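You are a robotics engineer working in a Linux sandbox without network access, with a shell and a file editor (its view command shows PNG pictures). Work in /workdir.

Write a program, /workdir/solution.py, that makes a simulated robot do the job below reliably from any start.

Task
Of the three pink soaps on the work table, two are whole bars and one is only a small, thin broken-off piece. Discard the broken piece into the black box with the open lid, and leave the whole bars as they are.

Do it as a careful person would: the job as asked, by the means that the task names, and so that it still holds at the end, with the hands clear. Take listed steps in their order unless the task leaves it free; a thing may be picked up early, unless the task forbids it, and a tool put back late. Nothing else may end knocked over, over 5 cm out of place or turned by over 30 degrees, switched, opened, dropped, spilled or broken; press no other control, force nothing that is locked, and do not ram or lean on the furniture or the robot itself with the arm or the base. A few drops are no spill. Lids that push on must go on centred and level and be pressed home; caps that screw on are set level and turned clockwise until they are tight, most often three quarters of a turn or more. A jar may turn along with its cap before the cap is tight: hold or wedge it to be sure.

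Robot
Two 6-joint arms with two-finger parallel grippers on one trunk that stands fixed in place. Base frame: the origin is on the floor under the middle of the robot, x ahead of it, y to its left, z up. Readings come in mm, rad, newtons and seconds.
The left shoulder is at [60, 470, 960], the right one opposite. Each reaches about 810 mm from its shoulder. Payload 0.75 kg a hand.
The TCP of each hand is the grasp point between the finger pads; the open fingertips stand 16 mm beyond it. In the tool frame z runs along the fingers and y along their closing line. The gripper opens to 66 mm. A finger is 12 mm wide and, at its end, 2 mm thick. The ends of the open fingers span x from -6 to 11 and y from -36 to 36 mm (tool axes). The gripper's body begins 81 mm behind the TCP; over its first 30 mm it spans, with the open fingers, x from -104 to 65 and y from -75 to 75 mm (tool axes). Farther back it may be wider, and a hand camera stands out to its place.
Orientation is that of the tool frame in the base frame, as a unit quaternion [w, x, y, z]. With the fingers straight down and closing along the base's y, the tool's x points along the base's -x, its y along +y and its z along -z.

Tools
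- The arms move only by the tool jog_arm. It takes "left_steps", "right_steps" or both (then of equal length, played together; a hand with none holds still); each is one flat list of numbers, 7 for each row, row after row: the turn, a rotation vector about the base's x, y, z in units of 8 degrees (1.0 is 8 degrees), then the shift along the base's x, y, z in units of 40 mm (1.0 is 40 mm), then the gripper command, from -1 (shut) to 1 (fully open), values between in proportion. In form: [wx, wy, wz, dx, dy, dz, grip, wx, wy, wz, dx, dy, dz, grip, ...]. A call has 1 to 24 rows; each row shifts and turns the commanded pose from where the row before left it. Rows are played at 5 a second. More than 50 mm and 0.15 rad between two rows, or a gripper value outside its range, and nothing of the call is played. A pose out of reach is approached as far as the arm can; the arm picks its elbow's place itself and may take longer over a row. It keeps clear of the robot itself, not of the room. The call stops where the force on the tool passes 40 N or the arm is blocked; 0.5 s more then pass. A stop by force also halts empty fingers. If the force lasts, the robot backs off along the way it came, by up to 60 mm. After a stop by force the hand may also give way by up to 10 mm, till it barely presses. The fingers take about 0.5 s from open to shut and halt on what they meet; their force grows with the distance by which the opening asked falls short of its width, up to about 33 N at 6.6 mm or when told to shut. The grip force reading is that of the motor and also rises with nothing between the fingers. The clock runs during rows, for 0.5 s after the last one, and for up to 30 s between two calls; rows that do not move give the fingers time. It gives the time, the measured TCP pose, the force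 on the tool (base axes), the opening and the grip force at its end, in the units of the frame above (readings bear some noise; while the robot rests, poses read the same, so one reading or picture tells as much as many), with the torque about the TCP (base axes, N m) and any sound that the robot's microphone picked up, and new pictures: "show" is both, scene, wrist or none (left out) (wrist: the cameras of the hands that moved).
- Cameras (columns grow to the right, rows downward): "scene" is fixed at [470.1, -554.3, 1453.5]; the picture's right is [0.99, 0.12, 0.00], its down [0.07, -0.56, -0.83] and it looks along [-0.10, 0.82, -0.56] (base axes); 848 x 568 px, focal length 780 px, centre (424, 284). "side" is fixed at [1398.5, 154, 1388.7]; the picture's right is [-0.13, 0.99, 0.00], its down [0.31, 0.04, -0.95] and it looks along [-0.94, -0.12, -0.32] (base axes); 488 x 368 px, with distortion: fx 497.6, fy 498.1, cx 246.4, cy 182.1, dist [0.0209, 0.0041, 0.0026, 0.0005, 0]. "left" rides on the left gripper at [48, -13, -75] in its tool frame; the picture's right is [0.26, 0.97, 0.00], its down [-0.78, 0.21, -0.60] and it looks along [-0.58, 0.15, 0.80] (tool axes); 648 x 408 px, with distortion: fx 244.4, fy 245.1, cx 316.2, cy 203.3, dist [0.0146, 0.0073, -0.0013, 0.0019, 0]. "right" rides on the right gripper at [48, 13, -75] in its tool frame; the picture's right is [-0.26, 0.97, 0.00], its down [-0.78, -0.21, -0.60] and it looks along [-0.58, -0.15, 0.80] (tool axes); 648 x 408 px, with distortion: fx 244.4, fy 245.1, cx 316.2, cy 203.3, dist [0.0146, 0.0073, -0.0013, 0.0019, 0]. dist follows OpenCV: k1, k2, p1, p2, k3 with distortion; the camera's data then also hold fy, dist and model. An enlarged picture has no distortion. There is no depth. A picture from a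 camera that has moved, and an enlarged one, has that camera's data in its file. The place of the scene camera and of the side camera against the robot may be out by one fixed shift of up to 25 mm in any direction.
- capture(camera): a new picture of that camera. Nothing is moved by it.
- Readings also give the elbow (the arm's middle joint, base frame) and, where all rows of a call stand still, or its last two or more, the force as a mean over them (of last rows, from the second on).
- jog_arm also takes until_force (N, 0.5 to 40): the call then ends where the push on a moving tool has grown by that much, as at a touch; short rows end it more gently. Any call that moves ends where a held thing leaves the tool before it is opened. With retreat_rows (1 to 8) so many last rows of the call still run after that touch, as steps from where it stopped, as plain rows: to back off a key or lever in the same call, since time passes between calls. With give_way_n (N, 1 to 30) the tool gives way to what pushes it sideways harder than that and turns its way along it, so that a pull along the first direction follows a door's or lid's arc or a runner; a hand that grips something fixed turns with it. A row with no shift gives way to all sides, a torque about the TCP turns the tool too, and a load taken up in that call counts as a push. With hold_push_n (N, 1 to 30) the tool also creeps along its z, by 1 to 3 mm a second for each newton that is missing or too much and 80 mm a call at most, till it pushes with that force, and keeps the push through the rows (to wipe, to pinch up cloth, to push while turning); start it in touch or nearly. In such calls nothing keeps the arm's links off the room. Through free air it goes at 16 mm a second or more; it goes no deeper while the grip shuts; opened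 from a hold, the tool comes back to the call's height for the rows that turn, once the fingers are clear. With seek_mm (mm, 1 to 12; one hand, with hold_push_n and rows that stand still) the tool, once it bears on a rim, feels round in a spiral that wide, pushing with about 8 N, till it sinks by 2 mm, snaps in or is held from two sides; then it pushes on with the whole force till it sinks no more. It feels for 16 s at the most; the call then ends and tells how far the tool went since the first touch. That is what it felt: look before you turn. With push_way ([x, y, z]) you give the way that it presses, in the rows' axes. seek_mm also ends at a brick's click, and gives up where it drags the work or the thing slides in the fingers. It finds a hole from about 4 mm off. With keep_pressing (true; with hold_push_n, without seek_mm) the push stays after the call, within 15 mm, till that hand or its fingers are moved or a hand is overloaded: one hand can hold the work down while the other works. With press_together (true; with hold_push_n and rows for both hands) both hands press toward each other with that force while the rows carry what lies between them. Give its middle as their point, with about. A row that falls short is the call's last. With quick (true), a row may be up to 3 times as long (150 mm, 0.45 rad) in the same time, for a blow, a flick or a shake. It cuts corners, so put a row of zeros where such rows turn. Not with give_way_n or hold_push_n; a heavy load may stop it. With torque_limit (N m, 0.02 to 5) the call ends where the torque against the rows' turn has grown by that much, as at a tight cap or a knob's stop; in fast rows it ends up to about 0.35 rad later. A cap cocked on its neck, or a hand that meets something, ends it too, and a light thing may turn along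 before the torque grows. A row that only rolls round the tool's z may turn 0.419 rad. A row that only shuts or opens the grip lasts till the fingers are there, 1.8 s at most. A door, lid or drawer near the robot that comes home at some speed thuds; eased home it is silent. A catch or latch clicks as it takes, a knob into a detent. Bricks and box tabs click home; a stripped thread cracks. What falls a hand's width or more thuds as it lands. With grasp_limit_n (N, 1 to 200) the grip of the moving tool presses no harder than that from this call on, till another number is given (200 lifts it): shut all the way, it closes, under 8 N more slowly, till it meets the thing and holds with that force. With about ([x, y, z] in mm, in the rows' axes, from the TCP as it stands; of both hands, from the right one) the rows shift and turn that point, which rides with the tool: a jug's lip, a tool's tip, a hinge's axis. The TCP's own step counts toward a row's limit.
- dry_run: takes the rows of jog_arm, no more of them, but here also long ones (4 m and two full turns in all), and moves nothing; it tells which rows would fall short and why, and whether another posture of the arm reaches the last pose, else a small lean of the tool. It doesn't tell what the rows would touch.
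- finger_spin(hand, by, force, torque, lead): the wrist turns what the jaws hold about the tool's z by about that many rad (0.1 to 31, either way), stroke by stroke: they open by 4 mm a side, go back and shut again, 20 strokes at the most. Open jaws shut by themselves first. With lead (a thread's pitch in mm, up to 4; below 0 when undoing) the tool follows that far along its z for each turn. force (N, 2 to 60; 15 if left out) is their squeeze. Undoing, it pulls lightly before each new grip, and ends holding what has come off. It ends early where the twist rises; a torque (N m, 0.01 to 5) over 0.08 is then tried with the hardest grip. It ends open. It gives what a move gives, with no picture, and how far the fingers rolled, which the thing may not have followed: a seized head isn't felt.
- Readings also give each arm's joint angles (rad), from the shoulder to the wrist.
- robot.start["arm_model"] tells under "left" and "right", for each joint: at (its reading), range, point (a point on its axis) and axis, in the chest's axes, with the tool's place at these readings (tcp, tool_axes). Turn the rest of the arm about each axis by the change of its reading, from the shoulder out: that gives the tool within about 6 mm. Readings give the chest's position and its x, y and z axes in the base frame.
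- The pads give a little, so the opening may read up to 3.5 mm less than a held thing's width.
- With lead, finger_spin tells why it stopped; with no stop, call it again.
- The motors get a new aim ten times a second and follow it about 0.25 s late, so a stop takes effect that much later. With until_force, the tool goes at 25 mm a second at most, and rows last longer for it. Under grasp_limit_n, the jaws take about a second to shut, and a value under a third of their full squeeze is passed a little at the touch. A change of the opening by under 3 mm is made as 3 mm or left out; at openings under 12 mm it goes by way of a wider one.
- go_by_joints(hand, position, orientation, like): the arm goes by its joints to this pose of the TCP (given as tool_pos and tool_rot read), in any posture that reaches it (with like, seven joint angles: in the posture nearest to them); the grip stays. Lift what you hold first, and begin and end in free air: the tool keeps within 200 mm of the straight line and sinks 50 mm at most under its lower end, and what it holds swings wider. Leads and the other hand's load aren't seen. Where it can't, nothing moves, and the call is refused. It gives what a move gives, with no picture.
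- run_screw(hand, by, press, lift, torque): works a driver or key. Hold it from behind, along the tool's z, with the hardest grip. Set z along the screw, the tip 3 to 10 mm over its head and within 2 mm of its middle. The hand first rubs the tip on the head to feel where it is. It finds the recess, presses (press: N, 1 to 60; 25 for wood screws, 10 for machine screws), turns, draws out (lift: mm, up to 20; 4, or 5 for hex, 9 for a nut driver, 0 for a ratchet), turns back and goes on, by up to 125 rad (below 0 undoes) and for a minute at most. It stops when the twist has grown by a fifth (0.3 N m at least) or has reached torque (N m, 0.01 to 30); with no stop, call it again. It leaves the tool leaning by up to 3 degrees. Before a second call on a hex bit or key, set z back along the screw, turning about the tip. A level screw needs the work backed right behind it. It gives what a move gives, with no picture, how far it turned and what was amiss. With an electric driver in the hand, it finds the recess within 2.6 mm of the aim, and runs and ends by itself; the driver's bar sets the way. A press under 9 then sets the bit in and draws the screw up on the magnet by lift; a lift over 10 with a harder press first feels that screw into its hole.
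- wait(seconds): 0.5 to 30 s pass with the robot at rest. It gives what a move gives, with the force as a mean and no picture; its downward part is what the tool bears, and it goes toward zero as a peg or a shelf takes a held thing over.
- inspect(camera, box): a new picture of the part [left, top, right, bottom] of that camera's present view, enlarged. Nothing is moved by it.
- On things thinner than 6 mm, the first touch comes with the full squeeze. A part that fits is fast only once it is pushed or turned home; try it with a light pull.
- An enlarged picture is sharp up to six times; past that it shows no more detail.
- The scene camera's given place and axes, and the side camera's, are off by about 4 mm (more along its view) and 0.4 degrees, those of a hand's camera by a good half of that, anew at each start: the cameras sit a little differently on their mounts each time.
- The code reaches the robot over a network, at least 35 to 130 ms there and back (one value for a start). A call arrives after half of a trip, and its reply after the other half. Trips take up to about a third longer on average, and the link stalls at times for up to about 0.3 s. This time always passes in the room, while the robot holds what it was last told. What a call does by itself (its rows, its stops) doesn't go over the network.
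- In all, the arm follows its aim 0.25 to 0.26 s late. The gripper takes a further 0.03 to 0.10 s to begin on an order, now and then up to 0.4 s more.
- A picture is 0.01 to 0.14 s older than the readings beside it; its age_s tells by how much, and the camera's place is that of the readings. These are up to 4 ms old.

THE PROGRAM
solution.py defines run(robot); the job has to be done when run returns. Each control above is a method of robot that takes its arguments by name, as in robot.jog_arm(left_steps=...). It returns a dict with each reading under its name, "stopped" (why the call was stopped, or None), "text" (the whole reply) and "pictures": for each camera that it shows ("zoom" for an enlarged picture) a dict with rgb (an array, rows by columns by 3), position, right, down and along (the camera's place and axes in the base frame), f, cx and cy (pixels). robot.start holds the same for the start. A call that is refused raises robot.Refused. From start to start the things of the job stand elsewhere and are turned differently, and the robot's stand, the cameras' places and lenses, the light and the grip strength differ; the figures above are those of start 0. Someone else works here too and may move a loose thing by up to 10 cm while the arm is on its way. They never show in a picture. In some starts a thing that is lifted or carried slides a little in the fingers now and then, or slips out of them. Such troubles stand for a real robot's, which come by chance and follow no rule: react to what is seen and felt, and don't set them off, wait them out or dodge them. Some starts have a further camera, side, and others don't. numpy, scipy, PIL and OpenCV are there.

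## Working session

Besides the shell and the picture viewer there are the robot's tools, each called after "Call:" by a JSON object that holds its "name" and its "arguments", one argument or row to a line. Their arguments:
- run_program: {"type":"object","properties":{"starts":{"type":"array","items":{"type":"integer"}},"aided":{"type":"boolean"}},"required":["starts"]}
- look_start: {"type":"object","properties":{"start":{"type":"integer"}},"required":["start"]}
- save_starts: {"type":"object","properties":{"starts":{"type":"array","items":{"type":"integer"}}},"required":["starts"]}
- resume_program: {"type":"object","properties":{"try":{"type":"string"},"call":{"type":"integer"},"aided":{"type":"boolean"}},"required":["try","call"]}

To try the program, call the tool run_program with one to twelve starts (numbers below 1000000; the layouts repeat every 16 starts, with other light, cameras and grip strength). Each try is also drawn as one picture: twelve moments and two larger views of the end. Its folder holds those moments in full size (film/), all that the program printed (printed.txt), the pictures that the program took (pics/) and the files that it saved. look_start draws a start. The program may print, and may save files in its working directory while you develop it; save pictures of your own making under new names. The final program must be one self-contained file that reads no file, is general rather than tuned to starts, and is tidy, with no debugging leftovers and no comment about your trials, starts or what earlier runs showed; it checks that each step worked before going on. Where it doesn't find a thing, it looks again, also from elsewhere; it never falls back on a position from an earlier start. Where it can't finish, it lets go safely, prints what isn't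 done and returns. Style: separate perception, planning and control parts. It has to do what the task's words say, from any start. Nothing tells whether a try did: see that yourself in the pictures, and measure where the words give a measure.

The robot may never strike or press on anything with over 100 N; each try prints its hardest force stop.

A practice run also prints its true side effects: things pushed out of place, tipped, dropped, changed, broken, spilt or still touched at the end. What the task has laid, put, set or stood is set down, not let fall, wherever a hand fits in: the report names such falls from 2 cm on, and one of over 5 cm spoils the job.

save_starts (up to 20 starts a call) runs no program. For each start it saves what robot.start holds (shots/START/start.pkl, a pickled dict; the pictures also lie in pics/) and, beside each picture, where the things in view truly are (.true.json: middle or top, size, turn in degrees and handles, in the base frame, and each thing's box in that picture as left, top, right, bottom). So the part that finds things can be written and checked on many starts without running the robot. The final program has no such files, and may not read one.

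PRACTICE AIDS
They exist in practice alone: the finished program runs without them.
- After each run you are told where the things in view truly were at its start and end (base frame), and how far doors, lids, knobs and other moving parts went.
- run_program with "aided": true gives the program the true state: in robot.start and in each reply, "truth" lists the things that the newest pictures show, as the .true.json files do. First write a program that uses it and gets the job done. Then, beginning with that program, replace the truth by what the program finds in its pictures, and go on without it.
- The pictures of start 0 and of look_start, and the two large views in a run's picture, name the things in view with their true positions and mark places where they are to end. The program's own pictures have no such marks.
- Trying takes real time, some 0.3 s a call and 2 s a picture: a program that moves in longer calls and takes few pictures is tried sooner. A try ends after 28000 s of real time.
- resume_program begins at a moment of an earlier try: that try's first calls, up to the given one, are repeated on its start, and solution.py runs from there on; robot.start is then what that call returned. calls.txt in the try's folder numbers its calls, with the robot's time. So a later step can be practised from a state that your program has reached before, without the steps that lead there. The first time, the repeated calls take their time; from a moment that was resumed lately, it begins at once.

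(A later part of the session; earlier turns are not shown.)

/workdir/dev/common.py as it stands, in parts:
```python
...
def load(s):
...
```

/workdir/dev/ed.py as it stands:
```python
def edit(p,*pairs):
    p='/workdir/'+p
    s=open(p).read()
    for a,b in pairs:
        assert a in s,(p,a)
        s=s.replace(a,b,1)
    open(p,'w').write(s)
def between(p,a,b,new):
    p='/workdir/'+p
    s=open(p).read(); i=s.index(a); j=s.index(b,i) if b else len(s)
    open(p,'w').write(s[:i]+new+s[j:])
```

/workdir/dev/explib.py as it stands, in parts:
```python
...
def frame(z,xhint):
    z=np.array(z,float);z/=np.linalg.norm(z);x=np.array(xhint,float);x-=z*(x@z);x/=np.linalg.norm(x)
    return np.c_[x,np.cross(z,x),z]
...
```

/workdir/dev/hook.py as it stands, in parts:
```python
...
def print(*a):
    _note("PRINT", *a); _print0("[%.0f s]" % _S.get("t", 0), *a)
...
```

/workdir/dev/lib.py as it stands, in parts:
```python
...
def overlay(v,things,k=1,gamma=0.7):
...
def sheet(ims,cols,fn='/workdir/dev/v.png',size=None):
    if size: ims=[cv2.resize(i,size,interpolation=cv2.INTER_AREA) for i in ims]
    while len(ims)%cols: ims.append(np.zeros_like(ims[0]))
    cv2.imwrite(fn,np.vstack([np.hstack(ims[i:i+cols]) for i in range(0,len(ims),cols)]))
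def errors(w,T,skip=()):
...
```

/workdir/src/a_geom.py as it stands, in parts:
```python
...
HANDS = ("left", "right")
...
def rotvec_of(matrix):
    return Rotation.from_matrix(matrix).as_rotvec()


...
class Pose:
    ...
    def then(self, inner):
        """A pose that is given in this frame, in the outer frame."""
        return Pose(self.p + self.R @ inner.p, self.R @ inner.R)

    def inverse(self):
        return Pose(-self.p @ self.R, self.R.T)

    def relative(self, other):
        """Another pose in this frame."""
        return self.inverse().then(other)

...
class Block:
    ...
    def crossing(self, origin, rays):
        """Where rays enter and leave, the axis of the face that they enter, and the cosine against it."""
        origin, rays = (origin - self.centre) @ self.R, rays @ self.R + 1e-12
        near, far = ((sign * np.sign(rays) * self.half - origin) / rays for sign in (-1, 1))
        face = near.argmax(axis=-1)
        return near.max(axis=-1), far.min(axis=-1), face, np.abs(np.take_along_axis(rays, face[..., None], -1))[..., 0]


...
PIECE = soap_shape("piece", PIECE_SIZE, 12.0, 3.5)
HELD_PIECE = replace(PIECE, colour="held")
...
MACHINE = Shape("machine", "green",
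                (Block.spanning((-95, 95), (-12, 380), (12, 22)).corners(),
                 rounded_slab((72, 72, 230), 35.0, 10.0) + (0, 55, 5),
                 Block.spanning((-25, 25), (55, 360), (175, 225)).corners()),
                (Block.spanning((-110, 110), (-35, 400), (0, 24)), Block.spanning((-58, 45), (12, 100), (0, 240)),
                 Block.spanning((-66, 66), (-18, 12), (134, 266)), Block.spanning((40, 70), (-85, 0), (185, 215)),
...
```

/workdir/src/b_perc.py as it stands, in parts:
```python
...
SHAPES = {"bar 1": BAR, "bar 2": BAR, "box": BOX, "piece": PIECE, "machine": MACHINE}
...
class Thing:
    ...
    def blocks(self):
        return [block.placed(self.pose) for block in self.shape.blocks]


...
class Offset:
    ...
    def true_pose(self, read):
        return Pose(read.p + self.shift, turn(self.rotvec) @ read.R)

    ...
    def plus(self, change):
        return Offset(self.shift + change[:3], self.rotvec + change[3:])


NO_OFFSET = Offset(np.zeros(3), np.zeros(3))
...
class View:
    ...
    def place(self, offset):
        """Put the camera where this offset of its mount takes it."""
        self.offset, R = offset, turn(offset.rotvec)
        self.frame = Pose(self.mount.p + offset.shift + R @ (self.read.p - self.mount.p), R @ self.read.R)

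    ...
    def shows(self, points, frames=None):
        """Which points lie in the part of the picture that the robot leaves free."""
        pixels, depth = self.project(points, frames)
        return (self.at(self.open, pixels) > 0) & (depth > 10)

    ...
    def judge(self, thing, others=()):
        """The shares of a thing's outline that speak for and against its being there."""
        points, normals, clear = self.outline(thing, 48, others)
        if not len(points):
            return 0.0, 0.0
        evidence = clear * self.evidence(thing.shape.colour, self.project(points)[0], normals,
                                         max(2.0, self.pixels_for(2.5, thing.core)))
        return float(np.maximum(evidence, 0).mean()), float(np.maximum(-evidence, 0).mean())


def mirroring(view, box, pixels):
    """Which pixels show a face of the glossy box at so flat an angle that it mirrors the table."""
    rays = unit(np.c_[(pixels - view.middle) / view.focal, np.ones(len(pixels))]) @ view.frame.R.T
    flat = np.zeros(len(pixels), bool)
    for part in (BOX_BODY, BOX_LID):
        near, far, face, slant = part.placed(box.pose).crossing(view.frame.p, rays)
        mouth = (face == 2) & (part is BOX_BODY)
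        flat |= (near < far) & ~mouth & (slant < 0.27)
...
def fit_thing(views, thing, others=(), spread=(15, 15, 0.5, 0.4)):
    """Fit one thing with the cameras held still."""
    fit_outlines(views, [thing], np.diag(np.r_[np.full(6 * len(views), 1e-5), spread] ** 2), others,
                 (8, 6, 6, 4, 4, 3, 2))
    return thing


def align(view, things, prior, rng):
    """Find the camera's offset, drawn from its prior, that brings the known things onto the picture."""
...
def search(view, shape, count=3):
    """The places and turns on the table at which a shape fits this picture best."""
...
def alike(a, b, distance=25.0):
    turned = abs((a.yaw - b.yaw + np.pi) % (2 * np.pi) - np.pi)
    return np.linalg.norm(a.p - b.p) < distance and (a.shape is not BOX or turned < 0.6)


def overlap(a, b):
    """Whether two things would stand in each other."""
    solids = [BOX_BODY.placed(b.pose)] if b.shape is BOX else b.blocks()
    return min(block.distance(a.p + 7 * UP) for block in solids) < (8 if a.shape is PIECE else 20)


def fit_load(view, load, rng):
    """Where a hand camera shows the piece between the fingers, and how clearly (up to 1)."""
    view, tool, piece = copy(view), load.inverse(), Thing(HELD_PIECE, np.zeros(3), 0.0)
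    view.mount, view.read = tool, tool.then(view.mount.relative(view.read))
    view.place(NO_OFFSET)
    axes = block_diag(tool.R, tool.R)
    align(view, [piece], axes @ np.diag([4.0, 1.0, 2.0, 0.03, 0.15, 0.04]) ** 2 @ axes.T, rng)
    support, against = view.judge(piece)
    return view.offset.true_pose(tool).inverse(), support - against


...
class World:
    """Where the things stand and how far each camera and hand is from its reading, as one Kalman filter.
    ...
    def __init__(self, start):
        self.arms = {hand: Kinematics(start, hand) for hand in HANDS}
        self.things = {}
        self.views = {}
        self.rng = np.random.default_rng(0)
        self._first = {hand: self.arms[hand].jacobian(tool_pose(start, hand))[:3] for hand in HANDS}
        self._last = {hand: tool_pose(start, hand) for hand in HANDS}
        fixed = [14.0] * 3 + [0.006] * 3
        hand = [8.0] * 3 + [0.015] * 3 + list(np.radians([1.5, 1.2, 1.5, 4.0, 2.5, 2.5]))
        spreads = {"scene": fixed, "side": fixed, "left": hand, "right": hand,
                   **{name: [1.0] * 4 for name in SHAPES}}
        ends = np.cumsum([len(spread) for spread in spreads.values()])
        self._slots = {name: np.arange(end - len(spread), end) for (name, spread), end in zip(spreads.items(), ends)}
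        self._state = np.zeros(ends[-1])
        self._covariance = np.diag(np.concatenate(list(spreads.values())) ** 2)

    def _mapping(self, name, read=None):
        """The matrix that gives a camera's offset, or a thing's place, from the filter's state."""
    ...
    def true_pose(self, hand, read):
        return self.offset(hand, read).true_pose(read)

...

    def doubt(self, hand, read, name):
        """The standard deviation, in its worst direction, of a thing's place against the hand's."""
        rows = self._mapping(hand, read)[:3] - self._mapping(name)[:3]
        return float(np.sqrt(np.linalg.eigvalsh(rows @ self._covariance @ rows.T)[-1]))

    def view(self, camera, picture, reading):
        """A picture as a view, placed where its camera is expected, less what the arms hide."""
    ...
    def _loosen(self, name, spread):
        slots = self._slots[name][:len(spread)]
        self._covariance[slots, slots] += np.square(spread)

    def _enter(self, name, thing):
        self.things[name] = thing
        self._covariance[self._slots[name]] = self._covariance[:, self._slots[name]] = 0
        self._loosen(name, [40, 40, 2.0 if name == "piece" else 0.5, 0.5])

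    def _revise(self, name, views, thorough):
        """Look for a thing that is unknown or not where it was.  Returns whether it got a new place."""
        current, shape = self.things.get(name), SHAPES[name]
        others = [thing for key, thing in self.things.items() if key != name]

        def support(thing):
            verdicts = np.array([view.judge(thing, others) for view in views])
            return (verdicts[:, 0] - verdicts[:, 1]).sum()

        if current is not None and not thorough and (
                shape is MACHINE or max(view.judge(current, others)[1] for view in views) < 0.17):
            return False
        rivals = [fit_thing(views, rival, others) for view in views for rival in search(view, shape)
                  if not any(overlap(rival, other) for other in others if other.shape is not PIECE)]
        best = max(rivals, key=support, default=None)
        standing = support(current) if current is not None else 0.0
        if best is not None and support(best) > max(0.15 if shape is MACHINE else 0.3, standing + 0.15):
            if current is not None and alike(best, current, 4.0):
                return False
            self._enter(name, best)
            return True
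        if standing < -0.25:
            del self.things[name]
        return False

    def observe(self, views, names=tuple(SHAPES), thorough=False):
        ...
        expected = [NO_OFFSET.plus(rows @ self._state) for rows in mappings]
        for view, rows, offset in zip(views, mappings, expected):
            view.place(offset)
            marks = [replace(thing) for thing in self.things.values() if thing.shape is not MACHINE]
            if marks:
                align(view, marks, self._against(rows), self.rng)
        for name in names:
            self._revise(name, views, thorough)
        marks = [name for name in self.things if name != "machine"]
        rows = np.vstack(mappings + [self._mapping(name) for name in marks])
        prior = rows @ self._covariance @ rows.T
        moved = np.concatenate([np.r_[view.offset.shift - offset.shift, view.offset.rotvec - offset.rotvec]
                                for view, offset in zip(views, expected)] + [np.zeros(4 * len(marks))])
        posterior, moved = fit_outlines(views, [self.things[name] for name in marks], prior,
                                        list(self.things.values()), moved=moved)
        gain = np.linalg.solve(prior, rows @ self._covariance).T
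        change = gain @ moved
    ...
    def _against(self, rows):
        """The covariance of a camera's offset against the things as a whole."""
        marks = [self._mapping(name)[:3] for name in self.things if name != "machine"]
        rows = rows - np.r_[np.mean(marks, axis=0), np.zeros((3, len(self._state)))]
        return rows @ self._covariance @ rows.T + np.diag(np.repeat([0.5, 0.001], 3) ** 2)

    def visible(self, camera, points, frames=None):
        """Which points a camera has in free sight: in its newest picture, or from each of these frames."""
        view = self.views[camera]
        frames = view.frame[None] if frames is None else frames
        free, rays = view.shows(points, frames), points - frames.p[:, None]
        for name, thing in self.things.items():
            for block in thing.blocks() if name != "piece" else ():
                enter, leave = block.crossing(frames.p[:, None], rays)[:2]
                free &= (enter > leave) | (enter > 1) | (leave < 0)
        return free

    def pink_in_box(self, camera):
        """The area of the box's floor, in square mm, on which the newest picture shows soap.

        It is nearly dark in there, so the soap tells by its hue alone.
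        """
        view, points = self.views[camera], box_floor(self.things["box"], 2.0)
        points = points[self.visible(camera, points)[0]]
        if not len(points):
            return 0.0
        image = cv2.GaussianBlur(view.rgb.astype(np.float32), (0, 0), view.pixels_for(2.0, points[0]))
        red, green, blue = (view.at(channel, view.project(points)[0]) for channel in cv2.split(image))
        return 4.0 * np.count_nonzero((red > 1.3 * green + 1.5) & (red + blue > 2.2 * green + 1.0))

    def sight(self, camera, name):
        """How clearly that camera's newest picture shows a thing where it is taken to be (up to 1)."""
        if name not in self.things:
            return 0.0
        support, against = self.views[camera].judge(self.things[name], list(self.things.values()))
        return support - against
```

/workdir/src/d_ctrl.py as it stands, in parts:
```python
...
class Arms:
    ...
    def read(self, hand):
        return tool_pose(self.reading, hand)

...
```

```bash
cd /workdir && cp -r src dev/src_008 && python - <<'E'
import sys; sys.path.insert(0,'dev')
from ed import *
edit('src/b_perc.py',
('''def fit_load(view, load, rng):
    """Where a hand camera shows the piece between the fingers, and how clearly (up to 1)."""
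    view, tool, piece = copy(view), load.inverse(), Thing(HELD_PIECE, np.zeros(3), 0.0)
    view.mount, view.read = tool, tool.then(view.mount.relative(view.read))
    view.place(NO_OFFSET)
    axes = block_diag(tool.R, tool.R)
    align(view, [piece], axes @ np.diag([4.0, 1.0, 2.0, 0.03, 0.15, 0.04]) ** 2 @ axes.T, rng)
    support, against = view.judge(piece)
    return view.offset.true_pose(tool).inverse(), support - against
''','''def fit_load(view, load, rng):
    """The piece's pose between the fingers: a new one if the hand camera shows that it has moved."""
    view, tool, piece = copy(view), load.inverse(), Thing(HELD_PIECE, np.zeros(3), 0.0)
    view.mount, view.read = tool, tool.then(view.mount.relative(view.read))
    view.place(NO_OFFSET)
    before, axes = view.sight(piece), block_diag(tool.R, tool.R)
    align(view, [piece], axes @ np.diag([5.0, 1.0, 2.0, 0.03, 0.1, 0.04]) ** 2 @ axes.T, rng)
    return view.offset.true_pose(tool).inverse() if view.sight(piece) > max(before + 0.03, 0.2) else load
'''),
('''        return float(np.maximum(evidence, 0).mean()), float(np.maximum(-evidence, 0).mean())
''','''        return float(np.maximum(evidence, 0).mean()), float(np.maximum(-evidence, 0).mean())

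    def sight(self, thing, others=()):
        """How clearly the picture shows a thing at its place, from -1 to 1."""
        support, against = self.judge(thing, others)
        return support - against

    def contradicts(self, thing, others=()):
        return self.judge(thing, others)[1] > 0.17
'''),
('''    def doubt(self, hand, read, name):
        """The standard deviation, in its worst direction, of a thing's place against the hand's."""
        rows = self._mapping(hand, read)[:3] - self._mapping(name)[:3]
        return float(np.sqrt(np.linalg.eigvalsh(rows @ self._covariance @ rows.T)[-1]))

''',''),
('''        self._state = np.zeros(ends[-1])
''','''        self._afresh = {camera: 1.5 * np.array(spread[:6]) for camera, spread in spreads.items()}
        self._state = np.zeros(ends[-1])
'''),
)
between('src/b_perc.py','    def _revise(','        marks = [name for name in self.things if name != "machine"]','''    def _register(self, view):
        """Place a view's camera by the known things: afresh, if several of them then fit much better."""
        marks = [replace(thing) for thing in self.things.values() if thing.shape is not MACHINE]
        if not marks:
            return
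        align(view, marks, self._against(self._mapping(view.camera, view.mount)), self.rng)
        if any(view.contradicts(mark, marks) for mark in marks):
            fresh = copy(view)
            align(fresh, marks, np.diag(self._afresh[view.camera] ** 2), self.rng)
            gains = np.array([fresh.sight(mark, marks) - view.sight(mark, marks) for mark in marks])
            if (gains > 0.3).sum() >= 2 and gains.min() > -0.3:
                view.place(fresh.offset)
                self._loosen(view.camera, self._afresh[view.camera])

    def _revise(self, name, views, thorough):
        """Look for a thing that is unknown or not where it was."""
        current, shape = self.things.get(name), SHAPES[name]
        others = [thing for key, thing in self.things.items() if key != name]

        def support(thing):
            if any(overlap(thing, other) for other in others if other.shape is not PIECE):
                return -1.0
            return sum(view.sight(thing, others) for view in views)

        if current is not None and not thorough and (
                shape is MACHINE or not any(view.contradicts(current, others) for view in views)):
            return
        rivals = [fit_thing(views, rival, others) for view in views for rival in search(view, shape)
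                  if support(rival) > -1]
        best = max(rivals, key=support, default=None)
        standing = support(current) if current is not None else 0.0
        if best is not None and support(best) > max(0.15 if shape is MACHINE else 0.3, standing + 0.15):
            if current is None or not alike(best, current, 4.0):
                self._enter(name, best)
        elif standing < -0.25:
            del self.things[name]

    def observe(self, views, names=tuple(SHAPES), thorough=False):
        """Take in pictures of one moment.  names: the things that stand on the table."""
        self.things = {name: thing for name, thing in self.things.items() if name in names}
        for name, thing in self.things.items():
            self._loosen(name, [1.5, 1.5, 0.2, 0.03] if name == "piece" else [0.5, 0.5, 0.05, 0.005])
        for view in views:
            self.views[view.camera] = view
            if view.camera in HANDS:
                last, self._last[view.camera] = self._last[view.camera], view.mount
                way = np.linalg.norm(view.mount.p - last.p) + 150 * np.linalg.norm(rotvec_of(view.mount.R @ last.R.T))
                self._loosen(view.camera, np.repeat([1.0, 0.003], 3) * np.sqrt(0.1 + way / 60))
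        mappings = [self._mapping(view.camera, view.mount) for view in views]
        expected = [NO_OFFSET.plus(rows @ self._state) for rows in mappings]
        for view, offset in zip(views, expected):
            view.place(offset)
            self._register(view)
        for name in names:
            self._revise(name, views, thorough)
''')
between('src/b_perc.py','    def visible(','    def pink_in_box','''    def unblocked(self, eyes, points):
        """For each eye, which points no thing stands in front of."""
        rays = points - eyes[:, None]
        free = np.ones(rays.shape[:2], bool)
        for name, thing in self.things.items():
            for block in thing.blocks() if name != "piece" else ():
                enter, leave = block.crossing(eyes[:, None], rays)[:2]
                free &= (enter > leave) | (enter > 1) | (leave < 0)
        return free

    def visible(self, camera, points, frames=None):
        """Which points a camera has in free sight: in its newest picture, or from each of these frames."""
        view = self.views[camera]
        frames = view.frame[None] if frames is None else frames
        return view.shows(points, frames) & self.unblocked(frames.p, points)

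''')
between('src/b_perc.py','    def sight(self, camera, name)',None,'''    def sight(self, camera, name):
        """How clearly that camera's newest picture shows a thing where it is taken to be (up to 1)."""
        if name not in self.things:
            return 0.0
        return self.views[camera].sight(self.things[name], list(self.things.values()))
''')
E
cat > dev/t5.py <<'E'
exec(open('/workdir/dev/lib.py').read())
import time
order=sys.argv[1].split(',')
for s in eval(sys.argv[2]):
    d,T=load(s); t0=time.time()
    w=World(d); out=[]
    for c in order:
        w.observe([w.view(c,d['pictures'][c],d)],thorough=False)
        out.append(c[:2]+':'+''.join(n[0]+n[-1]+' ' for n in w.things))
    w.observe([w.view(c,d['pictures'][c],d) for c in order],thorough=True)
    print(s,'%.1fs'%(time.time()-t0),errors(w,T),'|',' '.join('%s:%s'%(n[0]+n[-1],'/'.join('%d'%round(10*w.sight(c,n)) for c in order)) for n in w.things),flush=True)
E
export OMP_NUM_THREADS=1 OPENBLAS_NUM_THREADS=1
(python dev/t5.py scene,side,left,right "range(0,18)" > dev/o1.txt 2>&1 & python dev/t5.py scene,side,left,right "range(18,36)" > dev/o2.txt 2>&1; wait); cat dev/o1.txt dev/o2.txt
```

```text
0 6.7s common [6.9 0. ] b1[0 0 0 0] b2[ 0 -1  0  0] bx[0 1 0 0] pe[ 0  0  0 -1] me[0 2 0 0] | b1:8/4/5/7 b2:7/8/8/4 bx:9/3/0/5 pe:6/10/9/5 me:5/2/1/0
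1 6.8s common [-1.2 -3.3] b1[ 0 -1  0  0] b2[0 0 0 0] bx[0 0 0 0] pe[0 0 0 0] me[ 1  1  0 -1] | b2:6/9/1/6 bx:3/7/0/3 pe:10/9/6/0 b1:9/0/9/1 me:1/0/1/0
2 6.3s common [1.3 1.8] b1[-1  1  0  0] b2[ 0 -1  0  1] bx[0 0 0 0] pe[ 0  0  1 -1] me[ 1  3  0 -1] | b1:9/9/0/8 b2:6/6/9/0 bx:4/8/4/2 pe:8/8/0/0 me:0/5/1/0
3 6.2s common [ 2.2 -1.2] b1[0 1 0 0] bar 2:NONE bx[ 0  0  0 -1] pe[  61 -131    1   21] me[2 3 0 0] | b1:9/1/8/0 bx:9/8/6/0 pe:2/4/0/-2 me:2/0/3/0
4 6.6s common [ 0.2 -5. ] b1[0 1 0 0] b2[0 0 0 0] bx[ 0 -1  0 -1] pe[0 0 0 0] me[ 0  5  0 -1] | b1:9/8/9/0 b2:9/4/0/10 bx:3/5/3/5 pe:10/10/10/0 me:4/2/0/0
5 6.0s common [-3.4 -3.1] b1[0 0 0 0] b2[0 0 0 0] bx[-1  1  0  0] pe[0 0 1 0] machine:NONE | b1:10/8/9/4 b2:8/5/5/7 bx:4/5/0/4 pe:10/10/10/9
6 6.3s common [-0.5 -0.6] b1[0 0 0 0] b2[0 0 0 0] bx[ 0  0  0 -1] pe[0 1 0 1] machine:NONE | b1:9/6/10/4 b2:8/10/4/6 bx:5/10/3/4 pe:10/10/10/0
7 6.3s common [ 6.7 -4.5] b1[ 0 -1  0  0] b2[0 0 0 0] bx[0 0 0 1] pe[ 0  0  1 -1] me[ 2  6  0 -3] | b1:8/7/8/3 b2:8/8/3/7 bx:7/2/0/6 pe:8/10/9/6 me:1/0/1/0
8 7.2s common [2.9 3.9] b1[0 0 0 0] b2[0 0 0 0] bx[0 0 0 0] pe[0 0 0 0] machine:NONE | b1:9/6/2/7 b2:8/8/8/0 bx:2/6/4/5 pe:10/9/7/0
9 6.3s common [-0.6 -2. ] b1[0 0 0 0] b2[-1  0  0  0] bx[0 1 0 0] pe[0 0 1 0] me[0 4 0 0] | b1:9/6/0/8 bx:2/5/4/3 pe:10/8/9/9 b2:4/8/7/5 me:1/3/1/0
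10 6.5s common [ 0.3 -0.9] b1[0 0 0 0] b2[ 0 -2  0  0] bx[0 2 0 0] pe[0 0 0 0] me[2 3 0 0] | b1:8/9/4/5 b2:9/1/9/2 bx:1/6/0/6 pe:10/10/8/9 me:1/0/1/0
11 8.9s common [ 1.  -5.3] b1[ 0 -2  0  0] b2[0 0 0 0] bx[3 1 0 2] pe[ 0  0  0 -1] me[-3  2  0  0] | b1:8/0/9/6 b2:9/8/3/7 bx:-1/5/0/6 pe:10/10/9/0 me:2/1/1/0
12 8.7s common [ 4.7 -2.8] b1[0 0 0 1] b2[ 0 -1  0  0] bx[ 1  0  0 -1] pe[0 0 0 1] me[4 4 0 0] | b1:10/3/9/0 b2:6/10/0/10 bx:5/9/4/4 pe:10/10/10/0 me:1/4/2/0
13 5.6s common [-4.4 -6.9] b1[ 0  1  0 -1] b2[ 2 -1  0  0] bx[ 0 -1  0  0] pe[0 1 0 0] me[ 1 -2  0  0] | b1:10/10/6/8 b2:9/5/9/5 bx:4/4/1/5 pe:9/10/5/0 me:1/0/1/0
14 4.8s common [-0.4 -3.2] b1[0 1 0 0] b2[ 0 -1  0  0] bx[0 0 0 0] pe[ 0  0  0 -2] me[-1  0  0  0] | b1:9/10/2/7 b2:7/10/9/8 bx:4/6/0/8 pe:10/10/10/0 me:0/2/1/0
15 6.1s common [ 4.6 -0. ] b1[0 0 0 0] b2[ 0 -1  0  0] bx[ 0  0  0 -1] pe[0 1 1 0] me[ 1  1  0 -1] | b1:9/0/3/8 bx:5/6/2/9 pe:10/10/10/0 me:3/0/1/0 b2:7/8/9/4
16 5.6s common [2.7 1.3] b1[1 0 0 0] b2[ 0 -2  0  1] bx[0 1 0 0] pe[0 0 0 1] me[-2  3  0  1] | b1:9/8/0/9 b2:7/7/7/4 bx:3/1/3/4 pe:8/9/9/6 me:5/0/1/0
17 4.8s common [-0.1 -8.8] b1[ 0  0  0 -1] b2[-1  0  0 -1] bx[1 0 0 0] pe[0 0 0 2] machine:NONE | b1:9/2/1/6 bx:7/3/0/6 pe:10/9/2/0 b2:1/7/8/5
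18 6.3s common [2.4 2.9] b1[0 0 0 1] b2[ 0 -1  0  1] bx[0 0 0 2] pe[ 0  0  1 -2] me[1 4 0 3] | b1:9/8/0/4 b2:8/6/8/0 bx:4/8/4/0 pe:8/5/0/0 me:1/4/1/0
19 6.7s common [-0.2 -0. ] b1[ 0  0  0 -1] b2[0 0 0 1] bx[ 0 -1  0  0] pe[0 0 0 0] me[0 3 0 0] | b1:9/5/4/7 b2:7/8/6/0 bx:3/6/4/0 pe:10/10/6/2 me:0/0/2/0
20 7.9s common [2.7 5.5] b1[-1 -1  0  0] b2[0 1 0 0] bx[ 0 -1  0 -1] pe[ 0  1  0 -1] me[ 2  5  0 -1] | b1:9/10/0/3 b2:9/8/10/3 bx:5/5/0/9 pe:8/10/10/0 me:5/0/1/0
21 6.8s common [-0.6 -3.1] b1[0 0 0 0] b2[ 0  0  0 -1] bx[0 0 0 0] pe[0 0 0 0] me[ 1  1  0 -3] | b1:9/6/5/5 b2:10/9/2/8 bx:2/8/2/6 pe:10/9/2/10 me:1/0/1/0
22 6.2s common [1.6 0.2] b1[0 0 0 0] b2[0 0 0 0] bx[0 0 0 0] pe[0 0 0 0] me[-1  4  0  0] | b1:9/6/7/0 b2:9/7/5/0 bx:7/3/3/0 pe:8/10/9/0 me:1/0/1/0
23 7.0s common [ 1.9 -2.1] b1[0 0 0 0] b2[ 0 -1  0  0] bx[0 0 0 2] pe[0 0 0 0] machine:NONE | b1:9/10/2/7 b2:9/4/9/7 bx:4/3/0/4 pe:10/7/10/9
24 7.0s common [-2.2  2.9] b1[0 0 0 0] b2[0 0 0 0] bx[0 0 0 0] pe[0 0 0 0] me[-1  5  0  0] | b1:9/7/2/4 b2:8/6/8/1 bx:6/7/4/2 pe:10/8/9/1 me:1/2/1/0
25 6.0s common [-2.1 -4.1] b1[0 0 0 0] b2[ 0 -1  0  0] bx[-1  1  0 -1] pe[0 0 0 1] me[28  8  0  5] | b1:9/10/5/8 b2:9/10/9/7 bx:4/8/2/4 pe:10/10/8/10 me:0/3/0/0
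26 5.4s common [-6.9 -1.7] b1[0 0 0 0] b2[ 0 -1  0  0] bx[0 0 0 0] pe[0 0 0 0] me[ 6 11  0  0] | b1:9/-2/3/5 bx:9/6/0/5 pe:10/-2/8/7 me:0/1/0/0 b2:2/2/9/3
27 5.6s common [-0.3 -5.1] b1[0 1 0 0] b2[ 1 -1  0  0] bx[-1  0  0 -2] pe[ 0  0  0 -3] me[ -3 -27   0  -1] | b1:9/9/2/8 b2:6/9/8/9 bx:8/6/0/5 pe:10/6/9/0 me:0/3/0/0
28 7.9s common [ 5.2 -3. ] b1[1 1 0 0] b2[-1 -1  0  1] bx[0 0 0 0] pe[0 0 1 3] me[-1  7  0  1] | b1:6/9/2/7 b2:1/4/9/0 bx:3/4/2/6 pe:10/9/0/2 me:0/2/2/0
29 6.0s common [-3.   0.1] b1[0 0 0 0] b2[ 0 -1  0  0] bx[0 0 0 0] pe[-1  0  0  1] me[ 5  6  0 -2] | b1:9/9/1/8 bx:5/3/4/4 pe:9/8/0/0 me:0/2/0/0 b2:2/1/8/5
30 6.3s common [ 0.2 -6.4] b1[1 1 0 0] b2[-1 -2  0  0] bx[2 3 0 1] pe[-1 -1  0 -2] machine:NONE | b1:8/9/2/6 b2:9/7/8/8 bx:4/4/0/8 pe:10/9/9/0
31 6.6s common [ 3.6 -5. ] b1[0 0 0 0] b2[0 0 0 0] bx[ 1 -1  0  0] pe[0 0 0 1] me[1 3 0 0] | b1:8/7/9/2 b2:9/4/3/5 bx:5/3/0/7 pe:9/10/10/0 me:3/1/1/0
32 6.0s common [-3.3 -2.7] b1[0 0 0 0] b2[ 0 -1  0  0] bx[ 1  1  0 -1] pe[0 0 0 0] me[-3  2  0 -1] | b1:10/6/5/6 b2:9/7/9/7 bx:4/5/0/4 pe:9/9/9/9 me:2/1/0/0
33 5.6s common [-3.2 -4.2] b1[0 0 0 0] b2[-1  1  0 -1] bx[ 0 -2  0  0] pe[0 0 1 1] me[3 2 0 0] | b1:9/2/9/0 bx:3/8/0/2 pe:10/10/9/0 b2:4/9/1/7 me:0/0/1/0
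34 5.2s common [-0.7  1.8] b1[ 0 -1  0  0] b2[ 0  0  0 -1] bx[-3  1  0  7] pe[ 1  0  0 -1] me[-8  3  0 -3] | b1:4/4/8/0 bx:4/2/4/3 pe:7/8/3/0 me:3/0/1/0 b2:3/7/0/7
35 5.0s common [-7.8  2.5] b1[0 0 0 1] b2[-1  0  0 -1] bx[1 0 0 0] pe[0 0 0 3] me[2 3 0 0] | b1:9/0/9/0 b2:9/7/2/-1 bx:9/6/4/0 pe:10/5/4/0 me:1/3/2/0
```

```bash
cd /workdir && cat > dev/t6.py <<'E'
exec(open('/workdir/dev/lib.py').read())
order=sys.argv[1].split(','); ims=[]
for s in eval(sys.argv[2]):
    d,T=load(s); w=World(d)
    for c in order:
        w.observe([w.view(c,d['pictures'][c],d)],thorough=False); print(s,c,errors(w,T))
    w.observe([w.view(c,d['pictures'][c],d) for c in order],thorough=True); print(s,'all',errors(w,T))
    for c in order:
        v=w.views[c]; ims.append(cv2.resize(overlay(v,list(w.things.values())),(560,380),interpolation=cv2.INTER_AREA))
        print('   ',c,v.offset.shift,np.degrees(v.offset.rotvec))
sheet(ims,len(order))
E
python dev/t6.py scene,side,left,right "[3,26,34]"
```

```text
3 scene common [5.5 7.6] b1[1 1 0 1] b2[-1 -1  0  0] bx[0 0 0 0] pe[0 0 0 2] machine:NONE
3 side common [0.7 3. ] b1[0 1 0 1] b2[-1 -1  0 -1] bx[0 0 0 0] pe[0 0 0 1] me[-322 -358    0    5]
3 left common [4.5 0.8] b1[0 1 0 1] b2[-1 -1  0 -1] bx[ 0  0  0 -1] pe[0 0 0 1] me[-322 -358    0    5]
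3 right common [4.5 0.8] b1[0 1 0 1] b2[-1 -1  0 -1] bx[ 0  0  0 -1] pe[0 0 0 1] me[-322 -358    0    5]
3 all common [ 2.2 -1.2] b1[0 1 0 0] bar 2:NONE bx[ 0  0  0 -1] pe[  61 -131    1   21] me[2 3 0 0]
    scene [-1.7 -5.5 -8.2] [-0.1  0.2 -0. ]
    side [ 7.3  2.6 -8.9] [-0.1 -0.1  0. ]
    left [-1.6  3.5 -2. ] [0.  0.8 1.8]
    right [0. 0. 0.] [ 0.  0. -0.]
26 scene common [-11.   -8.2] b1[0 0 0 1] bar 2:NONE bx[ 1 -1  0 -2] pe[ 0  1  0 -1] machine:NONE
26 side common [-11.5  -1.1] b1[-1  0  0  1] bar 2:NONE bx[ 0  0  0 -1] pe[ 41 165   0 -45] me[ 2 11  0  0]
26 left common [-9.8 -5.3] b1[-2  0  0  1] b2[ 1 -5  0  0] bx[-1  0  0 -1] pe[ 40 164   0 -45] me[ 5 10  0  0]
26 right common [-6.6 -2.4] b1[-2  0  0  1] b2[ 1 -3  0  0] bx[-1  0  0 -1] pe[ 41 164   0 -45] me[ 5 10  0  0]
26 all common [-6.9 -1.7] b1[0 0 0 0] b2[ 0 -1  0  0] bx[0 0 0 0] pe[0 0 0 0] me[ 6 11  0  0]
    scene [ -0.2   0.6 -19.4] [ 0.1 -0.1  0.2]
    side [  5.2 -10.1 -11.5] [ 0.  -0.2 -0.2]
    left [-2.7  8.3 -3.7] [2.4 1.7 1.4]
    right [-1.  -7.3 -1.7] [-2.2 -0.4  2.8]
34 scene common [-1.8  9.8] b1[0 0 0 0] bar 2:NONE bx[-4  3  0  9] pe[ 1  0  0 -2] me[-18  11   0  -6]
34 side common [0.2 8.8] b1[0 0 0 0] b2[ 1  0  0 -2] bx[-5  2  0  9] pe[ 0  0  0 -2] me[-18  11   0  -6]
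34 left common [-2.7  3.4] b1[-1 -1  0  1] b2[ 1  0  0 -2] bx[-4  2  0  8] pe[ 1  0  0 -1] me[-18  11   0  -6]
34 right common [-0.   3.7] b1[-1 -1  0  1] b2[ 1  0  0 -1] bx[-4  1  0  8] pe[ 1  0  0 -1] me[-18  11   0  -6]
34 all common [-0.7  1.8] b1[ 0 -1  0  0] b2[ 0  0  0 -1] bx[-3  1  0  7] pe[ 1  0  0 -1] me[-8  3  0 -3]
    scene [  3.8  -4.3 -10.8] [-0.1  0.3 -0.1]
    side [ -2.6  -5.3 -11.7] [0.  0.1 0.1]
    left [ 4.1  6.1 -0.6] [-2.   2.3 -2.1]
    right [-4.5 -0.6  3.9] [3.  0.5 1.9]
```

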